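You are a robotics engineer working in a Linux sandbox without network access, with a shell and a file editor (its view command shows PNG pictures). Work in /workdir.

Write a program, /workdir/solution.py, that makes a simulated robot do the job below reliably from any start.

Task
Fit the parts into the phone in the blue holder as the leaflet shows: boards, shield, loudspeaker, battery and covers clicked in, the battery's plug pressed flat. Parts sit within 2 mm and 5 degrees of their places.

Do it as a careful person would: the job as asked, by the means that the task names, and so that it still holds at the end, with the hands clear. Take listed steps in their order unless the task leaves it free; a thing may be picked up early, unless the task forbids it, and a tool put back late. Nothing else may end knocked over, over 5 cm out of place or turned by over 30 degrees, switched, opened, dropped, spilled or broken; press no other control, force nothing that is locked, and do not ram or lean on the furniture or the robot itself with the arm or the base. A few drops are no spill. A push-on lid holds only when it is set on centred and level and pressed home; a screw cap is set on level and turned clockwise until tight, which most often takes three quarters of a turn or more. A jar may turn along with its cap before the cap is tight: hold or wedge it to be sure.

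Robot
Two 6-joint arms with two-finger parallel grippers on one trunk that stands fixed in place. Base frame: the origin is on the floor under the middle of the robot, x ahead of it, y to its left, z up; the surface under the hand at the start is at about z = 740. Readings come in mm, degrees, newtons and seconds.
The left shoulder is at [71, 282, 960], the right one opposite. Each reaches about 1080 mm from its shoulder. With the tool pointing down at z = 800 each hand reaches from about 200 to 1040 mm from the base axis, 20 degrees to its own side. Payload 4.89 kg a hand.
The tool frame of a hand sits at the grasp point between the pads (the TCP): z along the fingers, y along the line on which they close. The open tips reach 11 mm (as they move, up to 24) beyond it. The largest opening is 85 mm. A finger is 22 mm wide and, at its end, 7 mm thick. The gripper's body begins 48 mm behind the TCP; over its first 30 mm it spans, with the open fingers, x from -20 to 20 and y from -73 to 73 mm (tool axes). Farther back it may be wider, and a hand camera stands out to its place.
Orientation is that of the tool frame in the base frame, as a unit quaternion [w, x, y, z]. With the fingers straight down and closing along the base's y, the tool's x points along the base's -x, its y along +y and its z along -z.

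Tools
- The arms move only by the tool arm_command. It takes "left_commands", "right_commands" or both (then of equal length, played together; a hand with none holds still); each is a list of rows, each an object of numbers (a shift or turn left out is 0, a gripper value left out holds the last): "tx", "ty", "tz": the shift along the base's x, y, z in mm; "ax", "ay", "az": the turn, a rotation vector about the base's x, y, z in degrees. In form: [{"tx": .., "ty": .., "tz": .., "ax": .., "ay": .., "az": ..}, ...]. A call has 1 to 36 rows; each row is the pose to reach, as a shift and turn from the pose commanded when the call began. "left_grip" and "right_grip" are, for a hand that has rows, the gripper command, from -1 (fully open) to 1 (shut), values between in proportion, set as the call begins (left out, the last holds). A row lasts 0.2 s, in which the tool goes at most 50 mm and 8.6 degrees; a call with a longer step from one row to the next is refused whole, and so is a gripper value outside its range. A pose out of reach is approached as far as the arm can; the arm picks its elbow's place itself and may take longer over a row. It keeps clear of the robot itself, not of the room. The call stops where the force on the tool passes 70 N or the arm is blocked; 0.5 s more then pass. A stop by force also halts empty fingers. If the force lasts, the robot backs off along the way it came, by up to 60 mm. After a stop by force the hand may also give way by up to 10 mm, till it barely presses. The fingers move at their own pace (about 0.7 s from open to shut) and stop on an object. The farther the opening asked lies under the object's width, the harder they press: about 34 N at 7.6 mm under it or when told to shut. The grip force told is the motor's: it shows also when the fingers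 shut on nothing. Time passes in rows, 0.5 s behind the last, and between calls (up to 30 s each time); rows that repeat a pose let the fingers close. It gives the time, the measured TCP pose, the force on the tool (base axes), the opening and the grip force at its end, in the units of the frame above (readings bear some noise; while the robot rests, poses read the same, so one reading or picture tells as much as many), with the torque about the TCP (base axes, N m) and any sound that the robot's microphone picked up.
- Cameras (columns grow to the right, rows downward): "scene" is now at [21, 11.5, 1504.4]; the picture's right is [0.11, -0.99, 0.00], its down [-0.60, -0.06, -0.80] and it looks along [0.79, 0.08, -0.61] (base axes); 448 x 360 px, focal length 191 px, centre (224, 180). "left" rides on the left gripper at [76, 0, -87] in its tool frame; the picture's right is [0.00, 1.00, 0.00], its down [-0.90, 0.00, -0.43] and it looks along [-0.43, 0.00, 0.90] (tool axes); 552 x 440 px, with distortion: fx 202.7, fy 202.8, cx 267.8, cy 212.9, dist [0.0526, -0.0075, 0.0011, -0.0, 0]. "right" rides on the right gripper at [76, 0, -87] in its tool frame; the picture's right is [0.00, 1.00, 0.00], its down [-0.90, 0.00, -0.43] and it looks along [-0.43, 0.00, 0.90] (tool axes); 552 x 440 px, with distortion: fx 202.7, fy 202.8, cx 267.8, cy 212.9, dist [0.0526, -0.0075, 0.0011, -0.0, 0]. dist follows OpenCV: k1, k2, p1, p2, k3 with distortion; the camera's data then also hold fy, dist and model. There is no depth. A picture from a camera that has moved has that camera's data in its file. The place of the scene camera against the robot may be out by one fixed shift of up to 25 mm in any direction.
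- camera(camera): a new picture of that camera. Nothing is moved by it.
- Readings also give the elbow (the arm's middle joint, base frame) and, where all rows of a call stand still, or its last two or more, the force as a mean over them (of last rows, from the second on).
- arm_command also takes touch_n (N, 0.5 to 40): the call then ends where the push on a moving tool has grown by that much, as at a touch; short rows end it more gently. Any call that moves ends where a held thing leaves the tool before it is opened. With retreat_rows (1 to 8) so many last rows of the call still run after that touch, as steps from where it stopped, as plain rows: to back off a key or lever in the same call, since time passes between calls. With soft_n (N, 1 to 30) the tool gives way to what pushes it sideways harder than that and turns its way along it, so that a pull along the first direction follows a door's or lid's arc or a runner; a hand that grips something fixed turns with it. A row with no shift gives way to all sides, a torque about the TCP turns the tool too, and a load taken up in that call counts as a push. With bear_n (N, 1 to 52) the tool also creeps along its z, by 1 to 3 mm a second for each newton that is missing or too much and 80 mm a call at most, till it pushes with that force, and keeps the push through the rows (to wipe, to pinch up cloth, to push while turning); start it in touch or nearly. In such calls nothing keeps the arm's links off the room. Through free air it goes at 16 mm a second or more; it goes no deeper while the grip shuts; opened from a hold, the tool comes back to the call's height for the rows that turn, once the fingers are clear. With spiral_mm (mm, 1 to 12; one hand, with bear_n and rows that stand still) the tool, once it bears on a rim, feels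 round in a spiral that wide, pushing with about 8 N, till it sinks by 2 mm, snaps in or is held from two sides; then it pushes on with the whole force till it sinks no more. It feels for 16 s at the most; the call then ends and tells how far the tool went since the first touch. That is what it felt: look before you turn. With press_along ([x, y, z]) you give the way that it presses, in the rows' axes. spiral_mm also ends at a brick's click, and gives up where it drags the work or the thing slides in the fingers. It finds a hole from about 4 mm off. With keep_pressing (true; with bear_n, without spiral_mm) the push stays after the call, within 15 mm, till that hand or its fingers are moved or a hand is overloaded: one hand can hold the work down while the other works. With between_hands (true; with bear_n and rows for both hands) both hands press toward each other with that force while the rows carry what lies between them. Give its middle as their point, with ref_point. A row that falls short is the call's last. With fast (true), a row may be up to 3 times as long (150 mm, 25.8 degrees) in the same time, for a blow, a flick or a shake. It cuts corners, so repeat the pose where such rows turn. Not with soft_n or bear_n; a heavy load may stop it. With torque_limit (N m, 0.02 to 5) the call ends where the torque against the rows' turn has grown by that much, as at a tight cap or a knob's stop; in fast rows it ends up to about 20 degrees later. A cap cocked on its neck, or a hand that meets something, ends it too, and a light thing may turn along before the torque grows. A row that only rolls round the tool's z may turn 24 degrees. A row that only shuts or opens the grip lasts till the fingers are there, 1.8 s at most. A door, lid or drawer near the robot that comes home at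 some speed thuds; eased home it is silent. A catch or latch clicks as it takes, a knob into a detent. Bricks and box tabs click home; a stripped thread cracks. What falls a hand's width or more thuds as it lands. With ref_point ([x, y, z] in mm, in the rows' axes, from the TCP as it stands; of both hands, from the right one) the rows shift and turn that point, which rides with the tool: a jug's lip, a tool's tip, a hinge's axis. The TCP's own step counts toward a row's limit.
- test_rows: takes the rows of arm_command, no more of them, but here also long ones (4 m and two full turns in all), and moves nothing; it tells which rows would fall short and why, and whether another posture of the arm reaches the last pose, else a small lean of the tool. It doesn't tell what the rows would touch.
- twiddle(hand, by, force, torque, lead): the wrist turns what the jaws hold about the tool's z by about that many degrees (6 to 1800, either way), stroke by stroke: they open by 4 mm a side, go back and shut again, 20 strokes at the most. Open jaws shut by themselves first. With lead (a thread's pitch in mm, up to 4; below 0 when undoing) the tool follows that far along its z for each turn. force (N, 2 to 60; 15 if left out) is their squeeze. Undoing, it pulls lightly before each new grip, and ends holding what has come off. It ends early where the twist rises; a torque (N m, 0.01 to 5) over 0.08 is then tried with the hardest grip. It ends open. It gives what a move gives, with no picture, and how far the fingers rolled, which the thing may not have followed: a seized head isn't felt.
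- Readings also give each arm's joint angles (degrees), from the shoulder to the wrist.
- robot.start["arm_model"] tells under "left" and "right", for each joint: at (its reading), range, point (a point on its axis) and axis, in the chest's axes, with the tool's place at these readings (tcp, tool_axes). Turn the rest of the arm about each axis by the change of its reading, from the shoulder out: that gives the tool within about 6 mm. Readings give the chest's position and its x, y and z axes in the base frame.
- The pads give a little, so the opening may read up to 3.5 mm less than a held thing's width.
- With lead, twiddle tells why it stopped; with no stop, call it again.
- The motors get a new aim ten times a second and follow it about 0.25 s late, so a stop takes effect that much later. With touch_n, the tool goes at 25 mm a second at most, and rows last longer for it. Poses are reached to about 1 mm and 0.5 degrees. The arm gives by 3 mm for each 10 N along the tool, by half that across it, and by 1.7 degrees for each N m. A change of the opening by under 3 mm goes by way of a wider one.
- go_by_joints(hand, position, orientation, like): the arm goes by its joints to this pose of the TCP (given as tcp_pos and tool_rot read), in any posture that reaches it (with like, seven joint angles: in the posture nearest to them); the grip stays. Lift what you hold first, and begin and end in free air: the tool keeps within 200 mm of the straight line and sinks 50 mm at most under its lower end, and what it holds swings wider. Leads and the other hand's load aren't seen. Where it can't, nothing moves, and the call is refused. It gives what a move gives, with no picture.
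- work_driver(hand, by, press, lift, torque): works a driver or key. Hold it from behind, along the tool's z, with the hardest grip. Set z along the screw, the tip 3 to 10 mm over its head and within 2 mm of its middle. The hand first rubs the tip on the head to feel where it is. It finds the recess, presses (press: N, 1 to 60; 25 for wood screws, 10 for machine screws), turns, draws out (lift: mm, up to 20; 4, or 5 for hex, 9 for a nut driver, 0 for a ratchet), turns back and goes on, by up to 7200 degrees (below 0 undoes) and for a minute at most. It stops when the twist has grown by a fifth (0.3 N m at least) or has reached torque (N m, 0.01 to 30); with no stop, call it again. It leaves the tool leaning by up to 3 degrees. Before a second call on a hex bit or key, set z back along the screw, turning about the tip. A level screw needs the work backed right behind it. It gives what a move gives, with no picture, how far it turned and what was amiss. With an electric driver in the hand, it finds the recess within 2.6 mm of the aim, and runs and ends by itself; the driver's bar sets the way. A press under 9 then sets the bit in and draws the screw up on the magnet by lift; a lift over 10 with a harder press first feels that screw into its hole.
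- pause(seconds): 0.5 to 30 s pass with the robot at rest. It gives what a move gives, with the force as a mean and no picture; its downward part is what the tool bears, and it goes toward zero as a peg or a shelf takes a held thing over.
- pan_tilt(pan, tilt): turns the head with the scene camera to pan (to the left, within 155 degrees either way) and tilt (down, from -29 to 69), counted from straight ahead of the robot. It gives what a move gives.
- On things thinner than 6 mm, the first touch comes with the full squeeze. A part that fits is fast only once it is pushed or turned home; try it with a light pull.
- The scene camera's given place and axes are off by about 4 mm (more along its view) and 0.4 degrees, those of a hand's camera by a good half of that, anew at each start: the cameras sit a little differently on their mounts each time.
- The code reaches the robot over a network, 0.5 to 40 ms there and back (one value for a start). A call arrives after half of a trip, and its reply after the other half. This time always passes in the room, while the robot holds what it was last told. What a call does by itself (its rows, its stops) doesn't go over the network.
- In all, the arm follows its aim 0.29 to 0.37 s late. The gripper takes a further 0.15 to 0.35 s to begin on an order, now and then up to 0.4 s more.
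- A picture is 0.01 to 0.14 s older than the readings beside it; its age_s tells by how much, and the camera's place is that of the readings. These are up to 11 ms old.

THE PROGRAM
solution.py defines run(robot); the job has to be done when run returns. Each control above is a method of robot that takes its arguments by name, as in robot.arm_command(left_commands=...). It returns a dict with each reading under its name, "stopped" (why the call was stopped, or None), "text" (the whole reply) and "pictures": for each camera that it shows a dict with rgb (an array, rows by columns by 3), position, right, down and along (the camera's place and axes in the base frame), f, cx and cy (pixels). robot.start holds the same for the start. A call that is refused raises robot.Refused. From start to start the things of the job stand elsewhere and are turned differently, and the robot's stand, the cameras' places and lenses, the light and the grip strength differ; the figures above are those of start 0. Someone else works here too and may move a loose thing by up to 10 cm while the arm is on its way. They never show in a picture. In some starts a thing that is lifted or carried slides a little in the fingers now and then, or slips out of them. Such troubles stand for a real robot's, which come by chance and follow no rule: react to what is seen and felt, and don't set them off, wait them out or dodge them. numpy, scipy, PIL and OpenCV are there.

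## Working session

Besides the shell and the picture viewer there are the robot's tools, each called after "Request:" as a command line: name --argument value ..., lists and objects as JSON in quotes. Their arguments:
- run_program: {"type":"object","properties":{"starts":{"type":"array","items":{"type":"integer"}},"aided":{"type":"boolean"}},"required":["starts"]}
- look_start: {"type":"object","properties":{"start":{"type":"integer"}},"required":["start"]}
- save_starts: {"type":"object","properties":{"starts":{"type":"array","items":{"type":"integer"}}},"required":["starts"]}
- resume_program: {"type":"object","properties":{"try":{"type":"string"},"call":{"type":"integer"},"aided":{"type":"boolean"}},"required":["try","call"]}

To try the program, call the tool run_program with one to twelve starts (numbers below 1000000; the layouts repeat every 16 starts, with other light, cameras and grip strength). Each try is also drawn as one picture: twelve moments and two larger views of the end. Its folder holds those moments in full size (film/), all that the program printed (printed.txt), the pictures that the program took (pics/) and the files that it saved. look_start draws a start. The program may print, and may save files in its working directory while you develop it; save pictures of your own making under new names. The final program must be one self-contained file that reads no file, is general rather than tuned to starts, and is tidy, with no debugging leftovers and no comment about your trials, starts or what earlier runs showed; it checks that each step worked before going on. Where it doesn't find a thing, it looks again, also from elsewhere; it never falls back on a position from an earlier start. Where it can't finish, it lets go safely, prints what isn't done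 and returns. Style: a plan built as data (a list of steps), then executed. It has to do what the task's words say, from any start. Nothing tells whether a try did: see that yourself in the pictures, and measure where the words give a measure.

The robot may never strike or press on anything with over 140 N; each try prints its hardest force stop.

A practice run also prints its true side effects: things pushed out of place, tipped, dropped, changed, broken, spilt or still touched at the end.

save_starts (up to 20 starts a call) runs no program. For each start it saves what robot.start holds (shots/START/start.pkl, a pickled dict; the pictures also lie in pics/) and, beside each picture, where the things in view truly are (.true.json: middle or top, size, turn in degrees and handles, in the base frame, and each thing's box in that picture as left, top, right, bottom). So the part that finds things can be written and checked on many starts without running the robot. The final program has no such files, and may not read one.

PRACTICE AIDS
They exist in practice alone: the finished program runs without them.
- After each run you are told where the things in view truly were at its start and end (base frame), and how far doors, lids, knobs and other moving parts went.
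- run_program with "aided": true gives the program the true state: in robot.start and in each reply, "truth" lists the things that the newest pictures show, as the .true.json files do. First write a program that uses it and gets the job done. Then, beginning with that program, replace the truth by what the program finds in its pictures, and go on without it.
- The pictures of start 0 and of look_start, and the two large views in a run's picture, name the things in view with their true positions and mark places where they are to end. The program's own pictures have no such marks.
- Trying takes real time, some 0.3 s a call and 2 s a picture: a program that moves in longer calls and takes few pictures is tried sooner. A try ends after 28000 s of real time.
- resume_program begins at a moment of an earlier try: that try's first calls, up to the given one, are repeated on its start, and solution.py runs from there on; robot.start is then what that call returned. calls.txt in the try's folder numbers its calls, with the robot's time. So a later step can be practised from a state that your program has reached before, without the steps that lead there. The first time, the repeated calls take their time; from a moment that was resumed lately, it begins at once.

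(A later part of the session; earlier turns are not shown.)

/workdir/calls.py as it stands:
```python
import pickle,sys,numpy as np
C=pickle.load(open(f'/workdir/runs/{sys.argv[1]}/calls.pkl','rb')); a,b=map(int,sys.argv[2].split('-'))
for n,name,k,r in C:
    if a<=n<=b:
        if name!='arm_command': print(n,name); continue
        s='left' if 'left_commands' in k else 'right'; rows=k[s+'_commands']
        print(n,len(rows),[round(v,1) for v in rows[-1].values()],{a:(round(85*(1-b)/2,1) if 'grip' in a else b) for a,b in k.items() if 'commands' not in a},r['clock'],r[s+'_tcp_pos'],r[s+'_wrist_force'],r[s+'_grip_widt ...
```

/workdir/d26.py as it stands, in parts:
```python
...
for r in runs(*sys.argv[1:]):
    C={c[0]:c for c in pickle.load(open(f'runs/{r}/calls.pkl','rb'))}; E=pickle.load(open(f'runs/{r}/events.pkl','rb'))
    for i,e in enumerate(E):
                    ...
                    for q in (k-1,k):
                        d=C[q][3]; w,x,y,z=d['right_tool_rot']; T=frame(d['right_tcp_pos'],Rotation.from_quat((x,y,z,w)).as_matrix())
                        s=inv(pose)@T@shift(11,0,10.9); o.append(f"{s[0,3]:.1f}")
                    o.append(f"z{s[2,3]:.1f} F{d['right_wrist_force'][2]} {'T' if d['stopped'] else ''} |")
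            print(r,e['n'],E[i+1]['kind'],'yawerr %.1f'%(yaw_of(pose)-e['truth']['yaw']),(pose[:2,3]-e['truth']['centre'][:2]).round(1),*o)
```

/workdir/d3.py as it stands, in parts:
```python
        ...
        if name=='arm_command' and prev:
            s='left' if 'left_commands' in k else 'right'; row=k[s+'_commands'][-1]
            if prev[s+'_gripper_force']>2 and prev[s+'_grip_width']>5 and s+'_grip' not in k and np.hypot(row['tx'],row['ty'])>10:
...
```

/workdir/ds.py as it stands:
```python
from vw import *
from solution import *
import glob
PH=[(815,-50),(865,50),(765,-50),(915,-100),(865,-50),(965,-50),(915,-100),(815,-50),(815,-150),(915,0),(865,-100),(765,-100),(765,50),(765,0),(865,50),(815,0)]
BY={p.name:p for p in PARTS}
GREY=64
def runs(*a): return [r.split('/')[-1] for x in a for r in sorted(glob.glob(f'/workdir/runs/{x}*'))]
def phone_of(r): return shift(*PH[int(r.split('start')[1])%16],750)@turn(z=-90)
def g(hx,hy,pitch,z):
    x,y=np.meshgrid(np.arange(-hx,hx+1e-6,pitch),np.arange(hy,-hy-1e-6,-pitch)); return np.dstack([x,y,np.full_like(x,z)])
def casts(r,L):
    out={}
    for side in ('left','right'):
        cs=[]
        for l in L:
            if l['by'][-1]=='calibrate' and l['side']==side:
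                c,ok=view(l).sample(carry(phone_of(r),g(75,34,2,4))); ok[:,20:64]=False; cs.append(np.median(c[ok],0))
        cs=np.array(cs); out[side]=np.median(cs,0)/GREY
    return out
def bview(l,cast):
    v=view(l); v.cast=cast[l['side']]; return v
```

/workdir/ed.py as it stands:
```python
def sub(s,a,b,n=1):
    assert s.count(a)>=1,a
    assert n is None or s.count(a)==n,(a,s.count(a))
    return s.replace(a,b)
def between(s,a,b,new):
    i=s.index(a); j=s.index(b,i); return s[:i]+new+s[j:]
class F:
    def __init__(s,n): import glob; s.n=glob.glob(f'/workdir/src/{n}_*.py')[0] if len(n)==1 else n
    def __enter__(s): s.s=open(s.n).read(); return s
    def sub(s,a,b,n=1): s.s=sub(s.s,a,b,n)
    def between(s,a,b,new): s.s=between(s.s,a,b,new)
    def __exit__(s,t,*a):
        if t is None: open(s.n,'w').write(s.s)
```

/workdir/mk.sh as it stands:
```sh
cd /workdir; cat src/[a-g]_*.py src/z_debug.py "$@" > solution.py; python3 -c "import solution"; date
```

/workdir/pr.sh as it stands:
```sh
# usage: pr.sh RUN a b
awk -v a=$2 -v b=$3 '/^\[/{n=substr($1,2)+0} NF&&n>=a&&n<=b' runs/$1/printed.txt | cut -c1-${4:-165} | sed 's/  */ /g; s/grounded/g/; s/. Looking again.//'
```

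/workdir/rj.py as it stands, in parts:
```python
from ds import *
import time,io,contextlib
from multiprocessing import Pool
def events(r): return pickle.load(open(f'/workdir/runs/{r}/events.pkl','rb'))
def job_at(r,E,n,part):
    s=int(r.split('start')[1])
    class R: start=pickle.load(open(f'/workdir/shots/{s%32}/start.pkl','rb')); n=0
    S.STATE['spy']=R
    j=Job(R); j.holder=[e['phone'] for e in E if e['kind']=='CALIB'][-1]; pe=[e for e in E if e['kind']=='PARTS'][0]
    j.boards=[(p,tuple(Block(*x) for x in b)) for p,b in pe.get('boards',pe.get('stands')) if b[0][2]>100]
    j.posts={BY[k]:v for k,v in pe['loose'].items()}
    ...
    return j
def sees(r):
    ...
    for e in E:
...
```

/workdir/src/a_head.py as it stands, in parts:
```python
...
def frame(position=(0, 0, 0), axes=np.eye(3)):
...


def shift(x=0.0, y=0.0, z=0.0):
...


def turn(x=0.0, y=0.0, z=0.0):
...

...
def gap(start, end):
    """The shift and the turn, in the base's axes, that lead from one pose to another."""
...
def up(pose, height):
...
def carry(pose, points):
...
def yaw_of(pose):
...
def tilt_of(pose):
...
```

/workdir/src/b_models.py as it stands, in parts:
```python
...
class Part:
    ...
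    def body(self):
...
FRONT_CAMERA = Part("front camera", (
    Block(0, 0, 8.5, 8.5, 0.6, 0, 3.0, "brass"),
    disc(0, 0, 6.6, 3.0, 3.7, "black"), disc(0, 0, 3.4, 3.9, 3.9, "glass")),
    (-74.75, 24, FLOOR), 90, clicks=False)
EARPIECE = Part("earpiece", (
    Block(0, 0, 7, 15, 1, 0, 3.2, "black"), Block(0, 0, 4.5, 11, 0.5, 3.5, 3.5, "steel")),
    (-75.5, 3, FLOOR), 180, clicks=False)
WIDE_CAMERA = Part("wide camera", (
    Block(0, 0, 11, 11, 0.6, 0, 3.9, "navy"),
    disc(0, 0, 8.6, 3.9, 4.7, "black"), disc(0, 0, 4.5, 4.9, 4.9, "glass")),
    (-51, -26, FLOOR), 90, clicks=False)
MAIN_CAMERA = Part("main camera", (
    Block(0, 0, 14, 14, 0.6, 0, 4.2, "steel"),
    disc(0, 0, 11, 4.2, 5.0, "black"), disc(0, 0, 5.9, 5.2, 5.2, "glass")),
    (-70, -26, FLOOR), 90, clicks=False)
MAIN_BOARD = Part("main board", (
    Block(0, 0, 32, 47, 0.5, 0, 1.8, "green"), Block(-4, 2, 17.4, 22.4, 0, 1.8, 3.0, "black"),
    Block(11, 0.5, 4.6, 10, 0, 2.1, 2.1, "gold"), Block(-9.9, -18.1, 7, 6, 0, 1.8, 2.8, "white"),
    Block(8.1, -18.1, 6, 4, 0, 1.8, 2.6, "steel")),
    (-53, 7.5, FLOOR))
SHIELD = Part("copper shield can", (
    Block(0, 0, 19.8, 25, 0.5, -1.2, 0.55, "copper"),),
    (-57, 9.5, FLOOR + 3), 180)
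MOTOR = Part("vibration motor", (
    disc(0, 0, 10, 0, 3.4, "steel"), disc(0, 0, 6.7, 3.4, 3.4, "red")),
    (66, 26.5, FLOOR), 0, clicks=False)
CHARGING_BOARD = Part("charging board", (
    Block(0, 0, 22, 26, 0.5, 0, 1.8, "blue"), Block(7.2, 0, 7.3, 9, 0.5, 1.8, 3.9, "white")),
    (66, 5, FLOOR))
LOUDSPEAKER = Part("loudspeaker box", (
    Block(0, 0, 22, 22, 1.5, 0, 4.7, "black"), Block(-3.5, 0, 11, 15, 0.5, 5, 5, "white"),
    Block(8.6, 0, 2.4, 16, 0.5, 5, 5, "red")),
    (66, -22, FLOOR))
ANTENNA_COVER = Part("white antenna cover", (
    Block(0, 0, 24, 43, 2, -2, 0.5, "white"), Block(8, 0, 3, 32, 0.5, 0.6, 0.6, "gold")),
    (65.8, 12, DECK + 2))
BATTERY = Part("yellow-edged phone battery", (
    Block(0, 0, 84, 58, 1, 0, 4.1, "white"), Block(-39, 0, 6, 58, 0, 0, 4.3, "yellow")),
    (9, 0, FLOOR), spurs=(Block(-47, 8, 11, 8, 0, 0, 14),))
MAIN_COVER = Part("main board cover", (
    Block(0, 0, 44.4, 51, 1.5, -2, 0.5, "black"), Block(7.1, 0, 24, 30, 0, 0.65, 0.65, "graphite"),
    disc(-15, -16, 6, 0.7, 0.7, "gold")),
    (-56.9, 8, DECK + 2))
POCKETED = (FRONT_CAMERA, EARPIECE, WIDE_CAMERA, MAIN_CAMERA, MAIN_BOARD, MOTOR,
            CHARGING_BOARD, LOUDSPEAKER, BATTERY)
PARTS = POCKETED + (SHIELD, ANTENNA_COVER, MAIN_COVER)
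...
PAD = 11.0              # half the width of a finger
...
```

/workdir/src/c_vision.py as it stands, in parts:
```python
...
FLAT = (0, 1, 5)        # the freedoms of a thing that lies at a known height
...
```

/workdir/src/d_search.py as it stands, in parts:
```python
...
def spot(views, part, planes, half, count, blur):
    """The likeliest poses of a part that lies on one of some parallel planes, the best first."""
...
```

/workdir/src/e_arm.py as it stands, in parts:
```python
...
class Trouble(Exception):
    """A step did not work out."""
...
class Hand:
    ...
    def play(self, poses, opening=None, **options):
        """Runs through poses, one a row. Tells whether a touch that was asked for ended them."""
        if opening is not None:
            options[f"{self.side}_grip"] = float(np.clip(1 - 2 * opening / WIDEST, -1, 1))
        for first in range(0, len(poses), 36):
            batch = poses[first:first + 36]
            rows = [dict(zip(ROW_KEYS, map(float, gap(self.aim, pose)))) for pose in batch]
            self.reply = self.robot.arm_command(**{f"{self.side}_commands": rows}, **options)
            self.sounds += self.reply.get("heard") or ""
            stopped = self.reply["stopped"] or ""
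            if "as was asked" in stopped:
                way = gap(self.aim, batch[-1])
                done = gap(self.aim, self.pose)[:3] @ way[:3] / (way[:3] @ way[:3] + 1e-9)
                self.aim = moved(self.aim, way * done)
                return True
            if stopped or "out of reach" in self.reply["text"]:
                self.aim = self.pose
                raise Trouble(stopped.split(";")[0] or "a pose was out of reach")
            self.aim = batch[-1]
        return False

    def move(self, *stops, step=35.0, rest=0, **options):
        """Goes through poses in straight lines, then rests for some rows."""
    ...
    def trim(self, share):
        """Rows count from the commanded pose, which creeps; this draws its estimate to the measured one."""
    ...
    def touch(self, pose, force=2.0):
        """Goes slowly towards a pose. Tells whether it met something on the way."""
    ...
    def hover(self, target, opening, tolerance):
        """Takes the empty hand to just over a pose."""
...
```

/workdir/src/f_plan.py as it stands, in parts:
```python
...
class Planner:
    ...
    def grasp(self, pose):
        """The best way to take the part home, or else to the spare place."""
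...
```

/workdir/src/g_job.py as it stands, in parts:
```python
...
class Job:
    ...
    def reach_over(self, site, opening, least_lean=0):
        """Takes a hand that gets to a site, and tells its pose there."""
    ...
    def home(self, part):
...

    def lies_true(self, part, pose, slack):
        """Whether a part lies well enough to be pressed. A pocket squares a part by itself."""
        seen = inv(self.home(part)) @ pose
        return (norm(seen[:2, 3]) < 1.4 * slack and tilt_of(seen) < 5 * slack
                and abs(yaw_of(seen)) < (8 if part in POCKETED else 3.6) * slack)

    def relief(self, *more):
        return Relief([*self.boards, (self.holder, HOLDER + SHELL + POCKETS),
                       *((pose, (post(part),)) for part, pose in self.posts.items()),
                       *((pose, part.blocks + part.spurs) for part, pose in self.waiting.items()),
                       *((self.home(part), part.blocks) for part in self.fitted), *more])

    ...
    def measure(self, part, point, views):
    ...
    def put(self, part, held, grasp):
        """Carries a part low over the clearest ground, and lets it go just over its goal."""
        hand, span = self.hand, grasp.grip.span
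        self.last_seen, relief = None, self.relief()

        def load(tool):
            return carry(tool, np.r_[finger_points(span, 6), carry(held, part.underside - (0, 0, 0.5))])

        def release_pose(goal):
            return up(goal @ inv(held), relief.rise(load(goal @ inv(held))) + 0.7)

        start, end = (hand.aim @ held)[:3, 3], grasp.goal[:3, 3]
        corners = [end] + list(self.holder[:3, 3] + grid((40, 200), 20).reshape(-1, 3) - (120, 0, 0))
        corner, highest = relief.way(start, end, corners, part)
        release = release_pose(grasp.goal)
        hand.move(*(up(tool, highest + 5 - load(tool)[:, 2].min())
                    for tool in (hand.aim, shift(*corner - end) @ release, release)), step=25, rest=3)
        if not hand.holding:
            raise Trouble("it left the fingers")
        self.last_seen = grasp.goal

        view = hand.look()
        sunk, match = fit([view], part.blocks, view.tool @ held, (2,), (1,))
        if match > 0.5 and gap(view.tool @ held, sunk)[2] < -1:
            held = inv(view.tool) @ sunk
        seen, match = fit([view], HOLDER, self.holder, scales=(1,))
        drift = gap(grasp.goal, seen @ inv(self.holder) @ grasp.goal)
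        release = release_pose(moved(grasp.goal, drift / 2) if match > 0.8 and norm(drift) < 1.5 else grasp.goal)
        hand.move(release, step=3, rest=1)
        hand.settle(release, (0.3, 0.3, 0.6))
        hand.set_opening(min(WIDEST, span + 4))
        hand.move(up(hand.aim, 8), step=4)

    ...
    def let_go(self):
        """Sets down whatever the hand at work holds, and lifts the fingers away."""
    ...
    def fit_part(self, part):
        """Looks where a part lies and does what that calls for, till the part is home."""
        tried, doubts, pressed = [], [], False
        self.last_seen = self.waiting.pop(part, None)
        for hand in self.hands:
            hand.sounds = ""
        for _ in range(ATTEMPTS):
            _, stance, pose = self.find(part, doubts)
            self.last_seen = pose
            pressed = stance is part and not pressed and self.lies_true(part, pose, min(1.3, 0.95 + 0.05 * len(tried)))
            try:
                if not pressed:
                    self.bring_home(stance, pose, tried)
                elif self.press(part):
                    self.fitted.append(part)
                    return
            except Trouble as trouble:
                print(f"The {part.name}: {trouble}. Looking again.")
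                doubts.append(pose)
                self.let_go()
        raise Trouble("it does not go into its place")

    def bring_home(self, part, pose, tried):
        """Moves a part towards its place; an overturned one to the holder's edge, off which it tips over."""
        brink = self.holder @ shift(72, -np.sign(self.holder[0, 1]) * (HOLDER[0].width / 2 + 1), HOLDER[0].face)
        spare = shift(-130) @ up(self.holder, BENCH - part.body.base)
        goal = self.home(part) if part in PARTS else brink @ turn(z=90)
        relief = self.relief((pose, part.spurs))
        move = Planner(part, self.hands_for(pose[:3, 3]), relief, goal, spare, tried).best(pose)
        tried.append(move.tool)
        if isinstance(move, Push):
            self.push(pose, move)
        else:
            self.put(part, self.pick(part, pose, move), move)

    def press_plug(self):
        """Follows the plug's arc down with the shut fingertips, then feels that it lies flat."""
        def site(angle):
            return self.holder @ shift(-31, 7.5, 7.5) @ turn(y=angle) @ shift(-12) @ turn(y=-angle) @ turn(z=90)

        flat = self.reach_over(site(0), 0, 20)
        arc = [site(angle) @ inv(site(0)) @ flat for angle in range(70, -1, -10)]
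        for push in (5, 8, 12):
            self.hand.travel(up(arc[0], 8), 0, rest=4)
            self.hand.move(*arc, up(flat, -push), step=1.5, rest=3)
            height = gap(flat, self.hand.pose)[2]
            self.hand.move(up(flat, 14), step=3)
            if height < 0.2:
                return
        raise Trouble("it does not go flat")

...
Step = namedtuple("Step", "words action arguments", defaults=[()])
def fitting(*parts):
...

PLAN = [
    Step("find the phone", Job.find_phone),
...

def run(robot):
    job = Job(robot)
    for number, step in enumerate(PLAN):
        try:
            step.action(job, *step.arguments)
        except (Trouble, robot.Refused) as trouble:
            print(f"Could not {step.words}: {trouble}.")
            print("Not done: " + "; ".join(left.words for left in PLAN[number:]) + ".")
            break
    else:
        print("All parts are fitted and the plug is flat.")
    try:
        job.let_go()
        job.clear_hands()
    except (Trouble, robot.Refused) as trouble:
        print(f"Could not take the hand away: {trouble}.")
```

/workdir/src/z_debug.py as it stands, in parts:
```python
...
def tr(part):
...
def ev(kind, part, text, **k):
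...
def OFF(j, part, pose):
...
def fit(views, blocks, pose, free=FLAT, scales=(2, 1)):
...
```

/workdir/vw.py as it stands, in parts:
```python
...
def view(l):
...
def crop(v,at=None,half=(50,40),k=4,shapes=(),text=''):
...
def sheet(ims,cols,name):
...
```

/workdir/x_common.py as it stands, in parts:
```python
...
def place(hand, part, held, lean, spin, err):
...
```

View /workdir/pics/v.png

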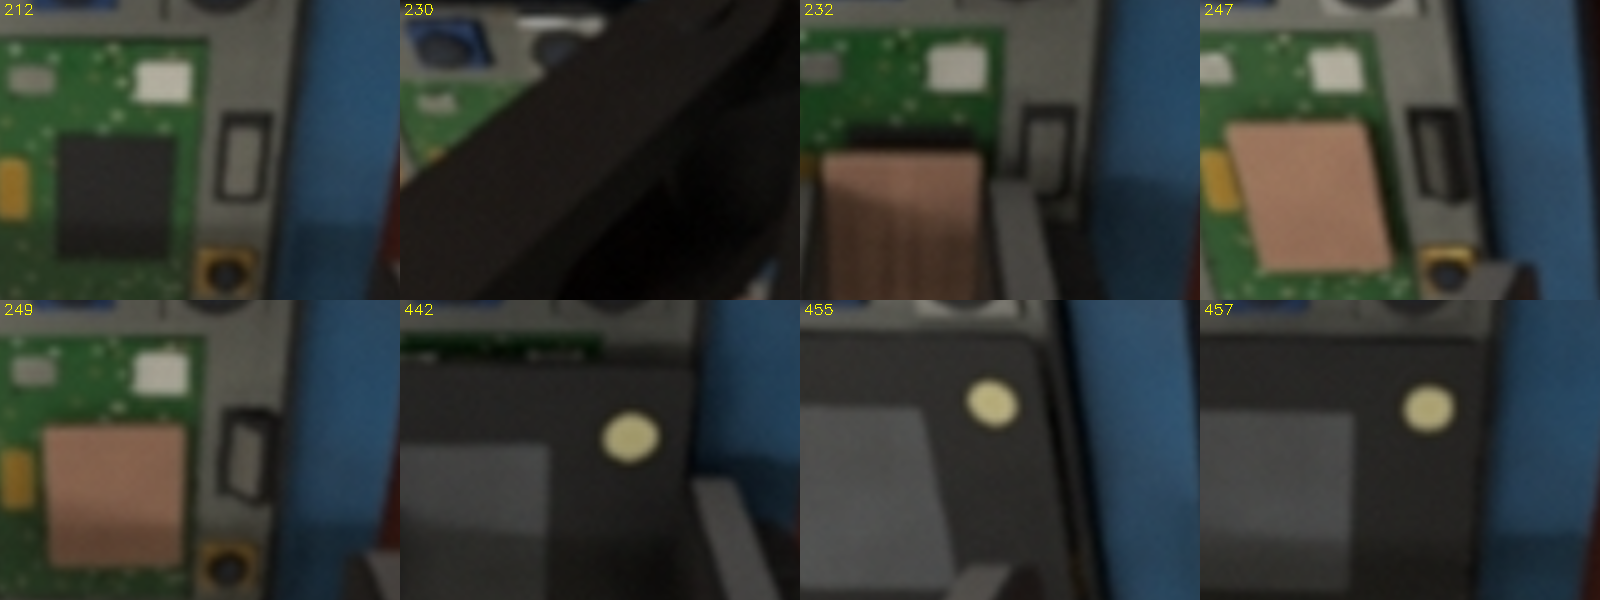

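```bash
cd /workdir && cat > d33.py <<'E'
from ds import *
# height of the first release move against the settled one
A=[]
for r in runs(*sys.argv[1:]):
    C={c[0]:c for c in pickle.load(open(f'runs/{r}/calls.pkl','rb'))}; E=pickle.load(open(f'runs/{r}/events.pkl','rb'))
    for e in E:
        if e['kind']!='SUNK': continue
        n=e['n']+1; s='left' if 'left_commands' in C[n][2] else 'right'; k=n
        while k in C and s+'_grip' not in C[k][2]: k+=1
        p=lambda q:np.array(C[q][3][s+'_tcp_pos']); row=lambda q:np.array(list(C[q][2][s+'_commands'][-1].values())[:3])
        A.append([PARTS.index(BY[e['part']]),k-n-1,*(p(n)-p(k)),*(p(n-2)+row(n)-p(k)),*row(n-2)[:2],max(C[q][3][s+'_wrist_force'][2] for q in range(n,k)),min(p(q)[2] for q in range(n,k))-p(k)[2]])
A=np.array(A); print(len(A)); 
for i,nm in enumerate('part hops dx dy dz cx cy cz mx my F low'.split()): print(nm,np.percentile(A[:,i],[0,2,10,50,90,98,100]).round(1))
for a in range(3): print(np.corrcoef(A[:,2+a],A[:,5+a])[0,1],np.polyfit(A[:,5+a],A[:,2+a],1),np.corrcoef(A[:,2+a],A[:,8])[0,1])
print([(PARTS[i].name[:6],A[A[:,0]==i,11].min().round(1),A[A[:,0]==i,10].max()) for i in range(12)])
E
python3 d33.py 018 022; sh pr.sh 022_start53 265 345 150; sh pr.sh 022_start54 80 105 150;  sh pr.sh 022_start62 75 100 150;  sh pr.sh 022_start60 200 260 150
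```

```text
240
part [ 0.   0.   1.   5.5 10.  11.  11. ]
hops [ 0.   0.   0.   3.   7.1 11.  15. ]
dx [-1.8 -1.5 -0.9  0.   1.   1.5  2.4]
dy [-2.5 -1.6 -1.   0.   0.9  1.5  2. ]
dz [-1.6 -1.1 -0.6  0.   0.9  1.5  2.5]
cx [-2.9 -2.3 -1.4 -0.1  1.1  2.1  2.7]
cy [-2.8 -2.5 -1.5 -0.   1.2  2.4  3.2]
cz [-3.4 -2.3 -1.3 -0.1  1.3  2.   2.9]
mx [-88.7 -69.9 -29.7  54.9 140.3 178.5 190.8]
my [-277.3 -262.4 -243.5 -133.5  214.3  242.1  260.7]
F [-1.1 -0.6  0.   0.6  1.6  2.4  2.8]
low [-1.6 -1.2 -0.8 -0.1  0.   0.6  1.2]
0.723708798113672 [0.53 0.05] 0.08279945856822306
0.7258458469280575 [ 0.5  -0.02] -0.005321652085225572
0.6780597697802028 [0.42 0.15] -0.015441760811893994
[('front ', np.float64(-1.3), np.float64(2.4)), ('earpie', np.float64(-1.3), np.float64(1.2)), ('wide c', np.float64(-1.1), np.float64(1.8)), ('main c', np.float64(-1.1), np.float64(2.0)), ('main b', np.float64(-0.5), np.float64(2.4)), ('vibrat', np.float64(-1.6), np.float64(1.1)), ('chargi', np.float64(-0.8), np.float64(2.5)), ('loudsp', np.float64(-1.1), np.float64(1.7)), ('yellow', np.float64(-0.8), np.float64(2.8)), ('copper', np.float64(-1.3), np.float64(2.5)), ('white ', np.float64(-1.0), np.float64(2.3)), ('main b', np.float64(-1.2), np.float64(1.8))]
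[267] HELD vibration moto [ 1.11 -0. -0.81] w 9.8 F 10.0 T[930, 149, 766] -93 tilt 3 [764, 768]
[269] SUNK vibration moto -0.14 match 1.25
[279] SEE vibration moto 0.36 u2 off [ 1.1 -0.5 2.5 -0.1 0. ] T[992, -118, 756] -134 tilt 20 [752, 760]
[284] PRESS vibration moto False 
[289] SEE vibration moto 0.38 u2 off [ 1.5 -0.6 2.5 -0.1 0. ] T[992, -119, 756] -135 tilt 21 [752, 761]
[289] PUSH vibration moto right lean 42 head 0 cost 0.4 g True way [4.5 0.01 0. ]
[300] SEE vibration moto 0.40 u2 off [ 1.4 -0.2 2.5 -0.1 0. ] T[992, -119, 756] -135 tilt 21 [752, 761]
[305] PRESS vibration moto False 
[310] SEE vibration moto 0.39 u2 off [ 1.3 -0.6 2.5 -0.1 0. ] T[992, -118, 756] -134 tilt 20 [752, 761]
[310] PUSH vibration moto right lean 30 head 0 cost 0.4 g True way [4.5 0.01 0. ]
[320] SEE vibration moto 0.51 u2 off [ 0.8 1.4 2.4 -0.2 17. ] T[994, -117, 756] -127 tilt 20 [752, 761]
[320] PUSH vibration moto right lean 24 head 0 cost -2.2 g True way [-4.5 -0.01 0. ]
[330] SEE vibration moto 0.46 u2 off [ 0.6 -0.1 0. -0.1 0. ] T[991, -117, 755] -125 tilt 0 [753, 757]
[335] PRESS vibration moto True 
[340] SEE charging board 0.42 u2 [ 974.5 -271.1 752. ] -63.6 tilt 0 T[975, -271, 754] -64 tilt 0 [752, 756]
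[340] GRASP charging board right lean 14 head 26 cost 0.8 g False span 22 home
[83] SEE front camera 0.01 u2 off [ 0. -2.1 1.1 2.8 14.2] T[938, -25, 756] -89 tilt 19 [753, 760]
[87] SEE front camera 0.18 u4 off [ 0.2 -1.2 0.2 4.9 15.3] T[938, -25, 756] -89 tilt 19 [753, 760]
[87] PUSH front camera left lean 42 head -0 cost -0.7 g True way [ 4.5 -0.02 0. ]
[100] SEE front camera 0.21 u2 off [-0.3 -1.3 0. 1.4 0. ] T[939, -25, 755] -89 tilt 0 [753, 757]
[105] PRESS front camera True 
[81] SEE front camera 0.30 u2 off [ 0.4 -0.2 0. 9.2 0. ] T[889, 124, 755] -90 tilt 0 [753, 757]
[81] PUSH front camera left lean 18 head -0 cost -0.1 g True way [0.01 4.5 0. ]
[91] SEE front camera 0.32 u2 off [-0.4 0.3 0. 5.1 0. ] T[890, 125, 755] -90 tilt 0 [753, 757]
[96] PRESS front camera True 
[202] PRESS main camera True 
[207] SEE main board 0.56 u2 [732.6 299.5 752. ] -104.2 tilt 0 T[733, 300, 754] -104 tilt 0 [752, 755]
[207] GRASP main board left lean 0 head -14 cost 0.0 g False span 32 home
[216] HELD main board [-0.47 0. 0. ] w 32.0 F 22.9 T[733, 299, 765] -104 tilt 0 [764, 767]
[218] SUNK main board -0.06 match 1.06
[234] SEE main board 0.57 u2 off [0.4 0.4 1.4 0.1 0. ] T[772, 102, 756] -90 tilt 0 [754, 758]
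 # 239 ['heard: snap']
[241] PRESS main board True snap
[246] SEE copper shield 0.37 u2 [712.2 243.2 748.9] -21.3 tilt 10 T[714, 240, 752] -111 tilt 0 [751, 753]
[246] GRASP copper shield left lean 6 head 68 cost 3.3 g True span 19.8 home
The copper shield can: the fingers meet something on the way down
[255] SEE copper shield 0.37 u2 [719.1 238.4 752. ] -107.5 tilt 0 T[720, 239, 752] -107 tilt 3 [751, 754]
[255] GRASP copper shield left lean 0 head -18 cost 0.0 g False span 19.8 home
```

```bash
cd /workdir && cat > d34.py <<'E'
from rj import *
G={};B=[]
for r in runs('018','020','022'):
    ph=phone_of(r)
    for e in events(r):
        if e['kind']=='SEE' and not BY[e['part']].clicks:
            p=BY[e['part']]; t=e['truth']; d=norm(np.array(t['centre'][:2])-carry(ph,p.place)[:2])
            if d<5 and norm(e['off'][:2])<9:
                if t['tilt']<3 and t['foot_top_z'][0]<754: G.setdefault(p.name,[]).append([e['score'],norm(e['off'][:2]),*np.abs(e['off'][2:])])
                else: B.append((p.name[:6],r[1:3]+r[-2:],e['n'],t['tilt'],round(float(e['score']),2),e['off'].round(1)))
for k,a in G.items(): a=np.array(a); print(k,len(a),'min',a[:,0].min().round(2),'top3',np.sort(a[:,1:],0)[-3:].T.round(1).tolist())
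print(len(B))
for b in sorted(B,key=lambda b:b[:3]):
    if b[5][4]<7: print(*b)
r='022_start56'; L=load(r); E=events(r); j=job_at(r,E,249,SHIELD); j.fitted.remove(EARPIECE)
for ns in ((210,212),(247,249)):
    m=j.measure(EARPIECE,j.home(EARPIECE)[:3,3],[view(l) for l in L if l['n'] in ns]); print(m[0],OFF(j,EARPIECE,m[2]))
E
python3 d34.py; sh pr.sh 022_start56 335 385 150;  sh pr.sh 022_start63 255 420 150 | grep -E "vibr|white"
```

```text
front camera 29 min 0.09 top3 [[1.4, 1.5, 1.7], [0.1, 0.1, 0.2], [7.6, 7.7, 9.2], [14.1, 17.2, 18.0]]
earpiece 25 min 0.4 top3 [[0.8, 0.9, 0.9], [0.0, 0.0, 0.0], [1.5, 1.6, 1.9], [0.0, 0.0, 0.0]]
wide camera 25 min 0.36 top3 [[1.3, 1.3, 1.3], [0.0, 0.0, 0.0], [1.5, 1.6, 3.2], [0.0, 0.0, 0.0]]
main camera 25 min 0.49 top3 [[0.9, 1.1, 1.2], [0.0, 0.0, 0.0], [1.8, 2.7, 3.1], [0.0, 0.0, 0.0]]
vibration motor 23 min 0.3 top3 [[0.8, 0.8, 1.0], [0.0, 0.0, 0.0], [0.3, 0.3, 0.3], [0.0, 0.0, 0.0]]
10
earpie 2017 166 30 0.4 [0.3 1.7 0.  2.5 0. ]
vibrat 2019 1857 180 0.06 [ 0.3 -1.5  2.5 -0.2  0. ]
vibrat 2019 1861 180 0.01 [ 0.4  0.1  0.  -0.2  0. ]
vibrat 2253 279 20 0.36 [ 1.1 -0.5  2.5 -0.1  0. ]
vibrat 2253 289 21 0.38 [ 1.5 -0.6  2.5 -0.1  0. ]
vibrat 2253 300 21 0.4 [ 1.4 -0.2  2.5 -0.1  0. ]
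vibrat 2253 310 20 0.39 [ 1.3 -0.6  2.5 -0.1  0. ]
0.47982183 [ 0.21 -0.53  0.   -1.91  0.  ]
0.43630373 [-1.45 -0.6   1.61  0.81 20.5 ]
[336] HELD loudspeaker bo [0.25 0. 0. ] w 21.8 F 18.1 T[793, -338, 765] -103 tilt 0 [763, 768]
[338] SUNK loudspeaker bo 0.50 match 1.78
[349] SEE loudspeaker bo 0.61 u2 off [ 0.2 -0.5 1.4 -0.9 0. ] T[793, -216, 757] -91 tilt 0 [754, 759]
 # 353 ['heard: snap']
[355] PRESS loudspeaker bo True snap
[360] SEE white antenna 0.50 u2 [ 778.7 -449.6 752. ] -93.2 tilt 0 T[779, -450, 752] -93 tilt 0 [750, 753]
[360] GRASP white antenna right lean 0 head 87 cost 2.9 g False span 43 home
[367] HELD white antenna [-0.32 0. 0. ] w 42.6 F 19.0 T[779, -450, 764] -93 tilt 0 [763, 765]
[369] SUNK white antenna 0.39 match 1.16
[379] SEE white antenna 0.76 u2 off [ 0.8 -0.2 1.4 0.3 0. ] T[826, -217, 759] -90 tilt 0 [757, 760]
 # 382 ['heard: snap']
[384] PRESS white antenna True snap
[271] SEE vibration moto 0.55 u2 [863.5 178. 752. ] -90.0 tilt 0 T[864, 178, 754] -88 tilt 0 [752, 756]
[271] GRASP vibration moto left lean 4 head 0 cost 0.2 g False span 10 home
[280] HELD vibration moto [-0.55 -0. 0.04] w 9.8 F 6.5 T[864, 177, 766] -88 tilt 0 [764, 768]
The vibration motor: stopped in row 11 (left hand): the held thing left the tool
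[296] SEE vibration moto 0.41 u2 [777. 159.9 745. ] -90.0 tilt 0 T[777, 160, 747] -81 tilt 0 [745, 749]
[296] GRASP vibration moto left lean -10 head 0 cost 1.3 g True span 10 home
[304] HELD vibration moto [0.19 0. 0.03] w 10.1 F 11.5 T[778, 159, 765] -81 tilt 0 [763, 767]
[306] SUNK vibration moto 1.66 match 0.96
[318] SEE vibration moto 0.45 u2 off [0.4 0.3 0. 0. 0. ] T[842, -66, 755] 12 tilt 0 [753, 757]
[323] PRESS vibration moto True 
[391] SEE white antenna 0.57 u2 [ 793.1 -320.4 752. ] -92.0 tilt 0 T[793, -320, 752] -92 tilt 0 [750, 753]
[391] GRASP white antenna right lean 0 head 88 cost 3.0 g False span 43 home
[399] HELD white antenna [-0.16 0. 0. ] w 42.8 F 18.7 T[793, -321, 764] -92 tilt 0 [763, 765]
[401] SUNK white antenna 0.27 match 1.12
[409] SEE white antenna 0.76 u2 off [1.1 0.7 1.4 0. 0. ] T[828, -67, 759] -90 tilt 0 [757, 760]
[416] PRESS white antenna True snap
```

```bash
cd /workdir && cat > d35.py <<'E'
from rj import *
G={}
for r in runs('018','020','022'):
    C={c[0]:c for c in pickle.load(open(f'runs/{r}/calls.pkl','rb'))}; L=load(r)
    for e in events(r):
        if e['kind']=='PRESS' and not BY[e['part']].clicks:
            p=BY[e['part']]; n=e['n']; s='left' if 'left_commands' in C[n][2] else 'right'; o=[]
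            for q in (n-2,n-1):
                d=C[q][3]; w,x,y,z=d[s+'_tool_rot']; T=frame(d[s+'_tcp_pos'],Rotation.from_quat((x,y,z,w)).as_matrix())
                o+=[carry(T,(PAD,0,24.1))[2]-753-p.top,d[s+'_wrist_force'][2]]
            later=[l['truth'][p.name]['tilt'] for l in L if l['n']>n]
            if e['ok'] and e['truth']['tilt']<3 and max(later)<3: G.setdefault(p.name,[]).append(o)
            else: print(r,n,p.name,e['ok'],e['truth']['tilt'],later[:3],max(later),np.round(o,1))
for k,a in G.items(): a=np.array(a); print(k,len(a),a.min(0),np.median(a,0),a.max(0))
E
python3 d35.py; grep -a -c thud runs/018*/printed.txt | tr '\n' ' '; python3 calls.py 022_start56 421-425
```

```text
020_start19 1969 vibration motor True 180 [180, 180, 180] 180 [-0.   0.7 -0.2  5.3]
022_start53 284 vibration motor False 21 [21, 21, 21] 21 [2.  0.4 1.1 3.4]
022_start53 305 vibration motor False 20 [20, 20, 20] 20 [2.1 1.4 1.4 3.9]
022_start56 116 earpiece True 0 [0, 0, 0] 43 [ 0.5 -0.1  0.3  4.9]
front camera 25 [-0.11 -0.5  -0.42  1.9 ] [ 0.1   0.6  -0.11  4.2 ] [0.49 2.   0.09 5.6 ]
earpiece 24 [-0.   -0.9  -0.21  2.1 ] [0.3  0.65 0.09 4.7 ] [0.91 1.5  0.41 5.7 ]
wide camera 25 [-0.01 -0.5  -0.41  3.1 ] [ 0.29  0.8  -0.01  5.1 ] [0.4  1.8  0.19 7.2 ]
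main camera 25 [-0.11 -0.1  -0.31  2.8 ] [ 0.09  0.6  -0.21  4.7 ] [0.29 1.9  0.18 6.1 ]
vibration motor 23 [-0.11 -0.9  -0.31  2.9 ] [ 0.1   0.8  -0.11  4.6 ] [ 0.24  1.8  -0.01  5.7 ]
runs/018_start33/printed.txt:1 runs/018_start34/printed.txt:1 runs/018_start35/printed.txt:1 runs/018_start37/printed.txt:1 runs/018_start40/printed.txt:1 runs/018_start41/printed.txt:1 runs/018_start42/printed.txt:1 runs/018_start44/printed.txt:1 421 1 [0.0, 0.0, 5.8, 0.0, -0.0, -0.0] {} 631.2 [816.5, -159.6, 799.2] [-0.3, -0.1, 0.2] 0.0 25.8  
422 7 [7.5, 44.1, 3.7, -0.0, 0.0, 0.0] {'right_grip': 0.0} 633.3 [824.0, -116.4, 802.6] [0.3, -0.1, 0.5] 0.0 25.4  
423 27 [0.1, 8.1, -24.2, -0.0, 0.0, -0.0] {} 639.4 [824.8, -106.4, 782.9] [-2.0, 0.5, 8.6] 0.0 25.7  thud
424 7 [0.0, 0.0, 19.0, 0.0, -0.0, -0.0] {} 641.4 [825.0, -106.3, 797.6] [-0.2, -0.6, 0.2] 0.0 25.8  
425 13 [-284.6, -332.9, 192.1, 0.0, 20.0, 0.1] {} 644.7 [540.4, -440.3, 990.3] [-1.0, -1.0, -0.4] 0.0 26.1  
```

```bash
cd /workdir && cat > d36.py <<'E'
from rj import *
ims=[]
for r in runs('022'):
    for e,ls,E in sees(r):
        if e['part']==SHIELD.name and e['truth']['foot_top_z'][0]<752:
            t=e['truth']; print(r,round(float(e['score']),2),(e['pose'][:2,3]-t['centre'][:2]).round(1),round(yaw_of(e['pose'])-t['yaw'],1),end=' | ')
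            if r[-2:] in('60','56','53'): ims+=[crop(view(l),np.array(t['centre']),(32,26),6,shapes=[(SHIELD.blocks,e['pose'],(0,255,0))],text=r[-2:]+' '+str(l['n'])) for l in ls]
sheet(ims,4,'pics/v.png')
E
python3 d36.py
```

```text
022_start48 0.43 [-1.3 -0.4] -0.3 | 022_start50 0.38 [-1.1 -0.1] -0.3 | 022_start51 0.38 [-1.2 -0.2] 0.2 | 022_start53 0.42 [-1.3 -0.4] -1.2 | 022_start54 0.43 [-1.4  0.3] -1.7 | 022_start56 0.37 [-1.1 -0.1] -0.6 | 022_start57 0.41 [-1.5  0. ] -1.5 | 022_start59 0.38 [-1.4 -0.3] 0.2 | 022_start60 0.37 [-1.8  3.2] 89.7 | 022_start60 0.37 [-0.9 -0.6] -0.5 | 022_start61 0.36 [-1.5 -0.4] -0.3 | 022_start62 0.43 [-0.4 -0.6] -0.3 | 022_start63 0.49 [-0.3 -0.4] -0.3 | 
```

View /workdir/pics/v.png

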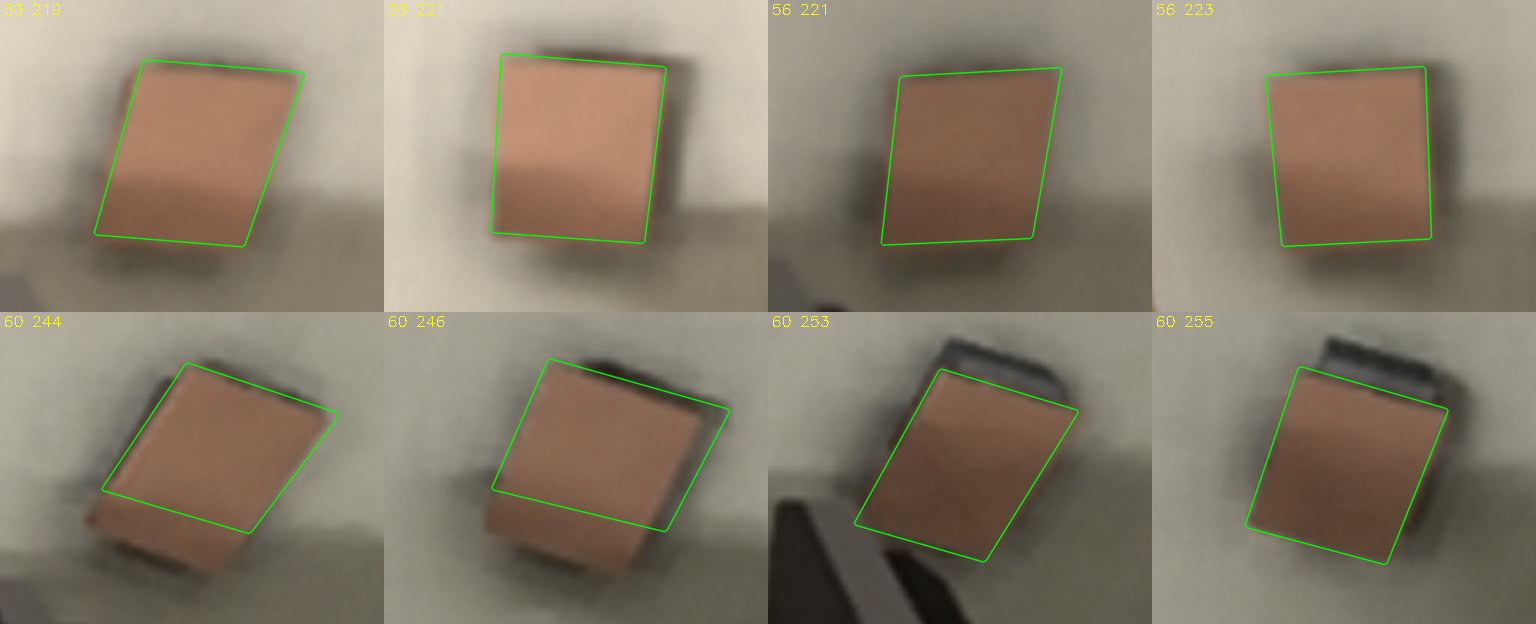

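```bash
cd /workdir && export OMP_NUM_THREADS=1 OPENBLAS_NUM_THREADS=1 && cat > d37.py <<'E'
from rj import *
D=[]
for r in runs('022'):
    for e,ls,E in sees(r):
        if e['part']==SHIELD.name and e['truth']['tilt']<1: D.append((e['truth']['foot_top_z'][0]<752,e,[view(l) for l in ls]))
for base,face,w in ((-1.2,.55,25),(-.6,.55,25),(-2,.55,25),(-1.2,.55,24.6),(-1.2,1,25),(-1.2,.55,24.2)):
    P2=replace(SHIELD,blocks=(SHIELD.body._replace(base=base,face=face,width=w),)); o={0:[],1:[]}
    for on,e,vs in D:
        t=e['truth']; p0=shift(*t['centre'][:2],752 if on else 757.4)@turn(z=t['yaw'])
        p,m=fit(vs,P2.blocks,p0,FLAT,(1,)); s,q=spot(vs,P2,[p0],4,1,.8)[0]; o[on].append([*(p[:2,3]-t['centre'][:2]),m,spot(vs,P2,[p],0,1,.8)[0][0],s,*(q[:2,3]-t['centre'][:2])])
    print(base,face,w,'post',np.mean(o[1],0),'home',np.mean(o[0],0))
E
python3 d37.py
```

```text
-1.2 0.55 25 post [-1.03 -0.17  0.87  0.41  0.4  -0.91  0.13] home [-0.17 -0.24  1.33  0.74  0.72  0.    0.  ]
-0.6 0.55 25 post [-1.05 -0.08  0.83  0.4   0.4  -0.91  0.13] home [-0.08 -0.29  1.33  0.74  0.72  0.    0.  ]
-2 0.55 25 post [-0.94 -0.18  0.91  0.41  0.4  -0.91  0.13] home [-0.23 -0.16  1.31  0.74  0.72  0.    0.  ]
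-1.2 0.55 24.6 post [-1.18 -0.16  0.86  0.39  0.4  -0.65 -0.03] home [ 0.19 -0.28  1.32  0.73  0.72  0.    0.  ]
-1.2 1 25 post [-1.2  -0.26  0.89  0.41  0.4  -0.97 -0.06] home [-0.51 -0.11  1.32  0.74  0.72 -0.1  -0.  ]
-1.2 0.55 24.2 post [-1.37 -0.15  0.85  0.4   0.4  -0.65 -0.03] home [ 0.39 -0.3   1.32  0.71  0.71  0.    0.  ]
```

```bash
cd /workdir && python3 - <<'E'
from ed import *
with F('g') as f:
    f.between("    def lies_true(","    def relief(",'''    def lies_true(self, part, pose, slack):
        """Whether a part lies well enough to be pressed.

        A pocket squares a part by itself, and touch tells best if one without catches is in.
        """
        seen = inv(self.home(part)) @ pose
        limits = (2, 18, 12) if not part.clicks else (1.4, 5, 8) if part in POCKETED else (1.4, 5, 3.6)
        return np.all((norm(seen[:2, 3]), tilt_of(seen), abs(yaw_of(seen))) < slack * np.array(limits))

''')
    f.sub('''        self.last_seen, relief = None, self.relief()
''','''        relief = self.relief(*((up(self.home(loose), 1.2), loose.blocks) for loose in self.fitted if not loose.clicks))
''')
    f.sub('''        release = release_pose(grasp.goal)
        hand.move(*(up''','''        release, self.last_seen = release_pose(grasp.goal), None
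        hand.move(*(up''')
    f.sub('''        hand.move(release, step=3, rest=1)
''','''        hand.trim(0.4)
        hand.move(release, step=3, rest=1)
''')
    f.sub('''            self.last_seen = pose
            pressed =''','''            self.last_seen = pose
            if not tried and part in self.posts and norm(gap(pose, self.posts[part])[:3]) < 25:
                self.posts[part] = pose
            pressed =''')
    f.sub('''    def bring_home(''','''    def check_part(self, part):
        """Makes sure that the work beside a part without catches has left it in its place."""
        self.fitted.remove(part)
        self.waiting[part] = self.home(part)
        self.fit_part(part)

    def bring_home(''')
    f.sub("self.hand.move(*arc, up(flat, -push), step=1.5, rest=3)","self.hand.move(*arc, up(flat, -push), step=0.5, rest=3)")
    f.between("PLAN = [","def run(",'''def checking(*parts):
    return [Step(f"check the {part.name}", Job.check_part, (part,)) for part in parts]


PLAN = [
    Step("find the phone", Job.find_phone),
    Step("measure the phone with the left camera", Job.calibrate, ("left",)),
    Step("measure the phone with the right camera", Job.calibrate, ("right",)),
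    Step("find the parts", Job.find_parts),
    *fitting(FRONT_CAMERA, EARPIECE, WIDE_CAMERA, MAIN_CAMERA, MAIN_BOARD, SHIELD),
    *checking(FRONT_CAMERA, EARPIECE),
    *fitting(MOTOR, CHARGING_BOARD, LOUDSPEAKER),
    *checking(MOTOR),
    *fitting(ANTENNA_COVER, BATTERY),
    Step("press the battery's plug flat", Job.press_plug),
    *fitting(MAIN_COVER),
    *checking(WIDE_CAMERA, MAIN_CAMERA),
]


''')
E
cat > x_tip.py <<'E'

ATTEMPTS = 10
RNG = np.random.default_rng()
def tip(j, part):
    """drag a fingertip over a fitted part"""
    for k in range(2):
        a = RNG.choice([0, 180] if part is EARPIECE else [0, 90, 180, 270]); way = (j.home(part) @ turn(z=a))[:3, 0]
        seated = j.reach_over(j.home(part) @ shift(0, 0, part.top) @ turn(z=90), 0, 20); hand = j.hand
        if part in (EARPIECE, FRONT_CAMERA): seated = shift(0, -7, 0) @ seated
        hand.hover(seated, 0, (0.8, 0.6, 2)); hand.touch(up(seated, -3))
        low = up(hand.aim, -1.5); d = RNG.uniform(2, 4.5)
        hand.move(low, low, shift(*d * way) @ up(low, 2), shift(*1.3 * d * way) @ up(low, 5), up(low, 12), step=1)
        n = STATE['n0'] = STATE['spy'].n; ev('DROP', part, f'tip {a} {d:.1f}')
        try: j.check_part(part); ev('DONE', part, f"calls {STATE['spy'].n - n} {tr(part)}", ok=True)
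        except Trouble as e:
            ev('DONE', part, f"FAILED {e} calls {STATE['spy'].n - n} {tr(part)}", ok=False); j.let_go(); break
    STATE['n0'] = 1e9
STATE['n0'] = 1e9
_find = Job.find
def find(j, part, doubts):
    if STATE['spy'].n - STATE['n0'] > 150: raise Trouble('budget')
    return _find(j, part, doubts)
Job.find = find
PLAN = PLAN[:4] + [s for p in PARTS if not p.clicks for s in (Step('fit', Job.fit_part, (p,)), Step('tip', tip, (p,)))] + fitting(BATTERY) + [Step('plug', Job.press_plug)]
E
sh mk.sh x_tip.py; cat sm.py mv.py
```

```text
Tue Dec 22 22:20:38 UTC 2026
import pickle,sys,glob,re,collections
tot=collections.Counter()
for r in sorted(sum((glob.glob(f'runs/{a}*') for a in sys.argv[1:]),[])):
    E=pickle.load(open(r+'/events.pkl','rb')); print('==',r); seq='';land=None;n0=None;dropped=False
    for e in E:
        k=e['kind']
        if k=='DROP': seq='';dropped=True;land=None;n0=e['n'];continue
        if dropped and land is None and k in('SEE','DONE'): land=e['truth']
        seq+={'SEE':'s','GRASP':'G','PUSH':'U','HELD':'h','PRESS':'P' if e.get('ok') else 'p','TURN':'T'}.get(k,'')
        if k=='DONE':
            t=e['truth']; seq=re.sub(r's{4,}',lambda m:f's{len(m[0])}',seq)
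            tot[e['ok']]+=1
            if seq not in('sGhsP',) or not e['ok']: print(f"{n0}-{e['n']} {e['part'][:14]:14} land {land and land['centre']} t{land and land['tilt']} {seq} {'' if e['ok'] else 'FAILED t%s'%t['tilt']}".replace('.0',''))
            seq='';dropped=False
print(tot)
# per part: the true stance and place after every action
import pickle,sys,glob,re
for r in sorted(sum((glob.glob(f'runs/{a}*') for a in sys.argv[1:]),[])):
    E=pickle.load(open(r+'/events.pkl','rb')); ph=[e['phone'] for e in E if e['kind']=='CALIB'][-1]; print('==',r); o=[]; last=None; see=None
    for e in E:
        t=e['truth']
        if not t or e['part'].startswith('yel'): continue
        st=f"({t['centre'][0]-ph[0,3]:.0f},{t['centre'][1]-ph[1,3]:.0f})t{t['tilt']}"
        if e['kind'] in('SEE','DONE') and st!=last: o.append(st); last=st
        if e['kind']=='SEE': see=e
        if e['kind'] in('GRASP','PUSH'):
            ok=abs(see['pose'][:2,3]-t['centre'][:2]).max()<3
            o.append(e['kind'][0]+'ube'[see['stance']]+('' if ok else '?'))
        if e['kind']=='DONE': print(e['part'][:6],*o[2:],e['ok']); o=[]
```

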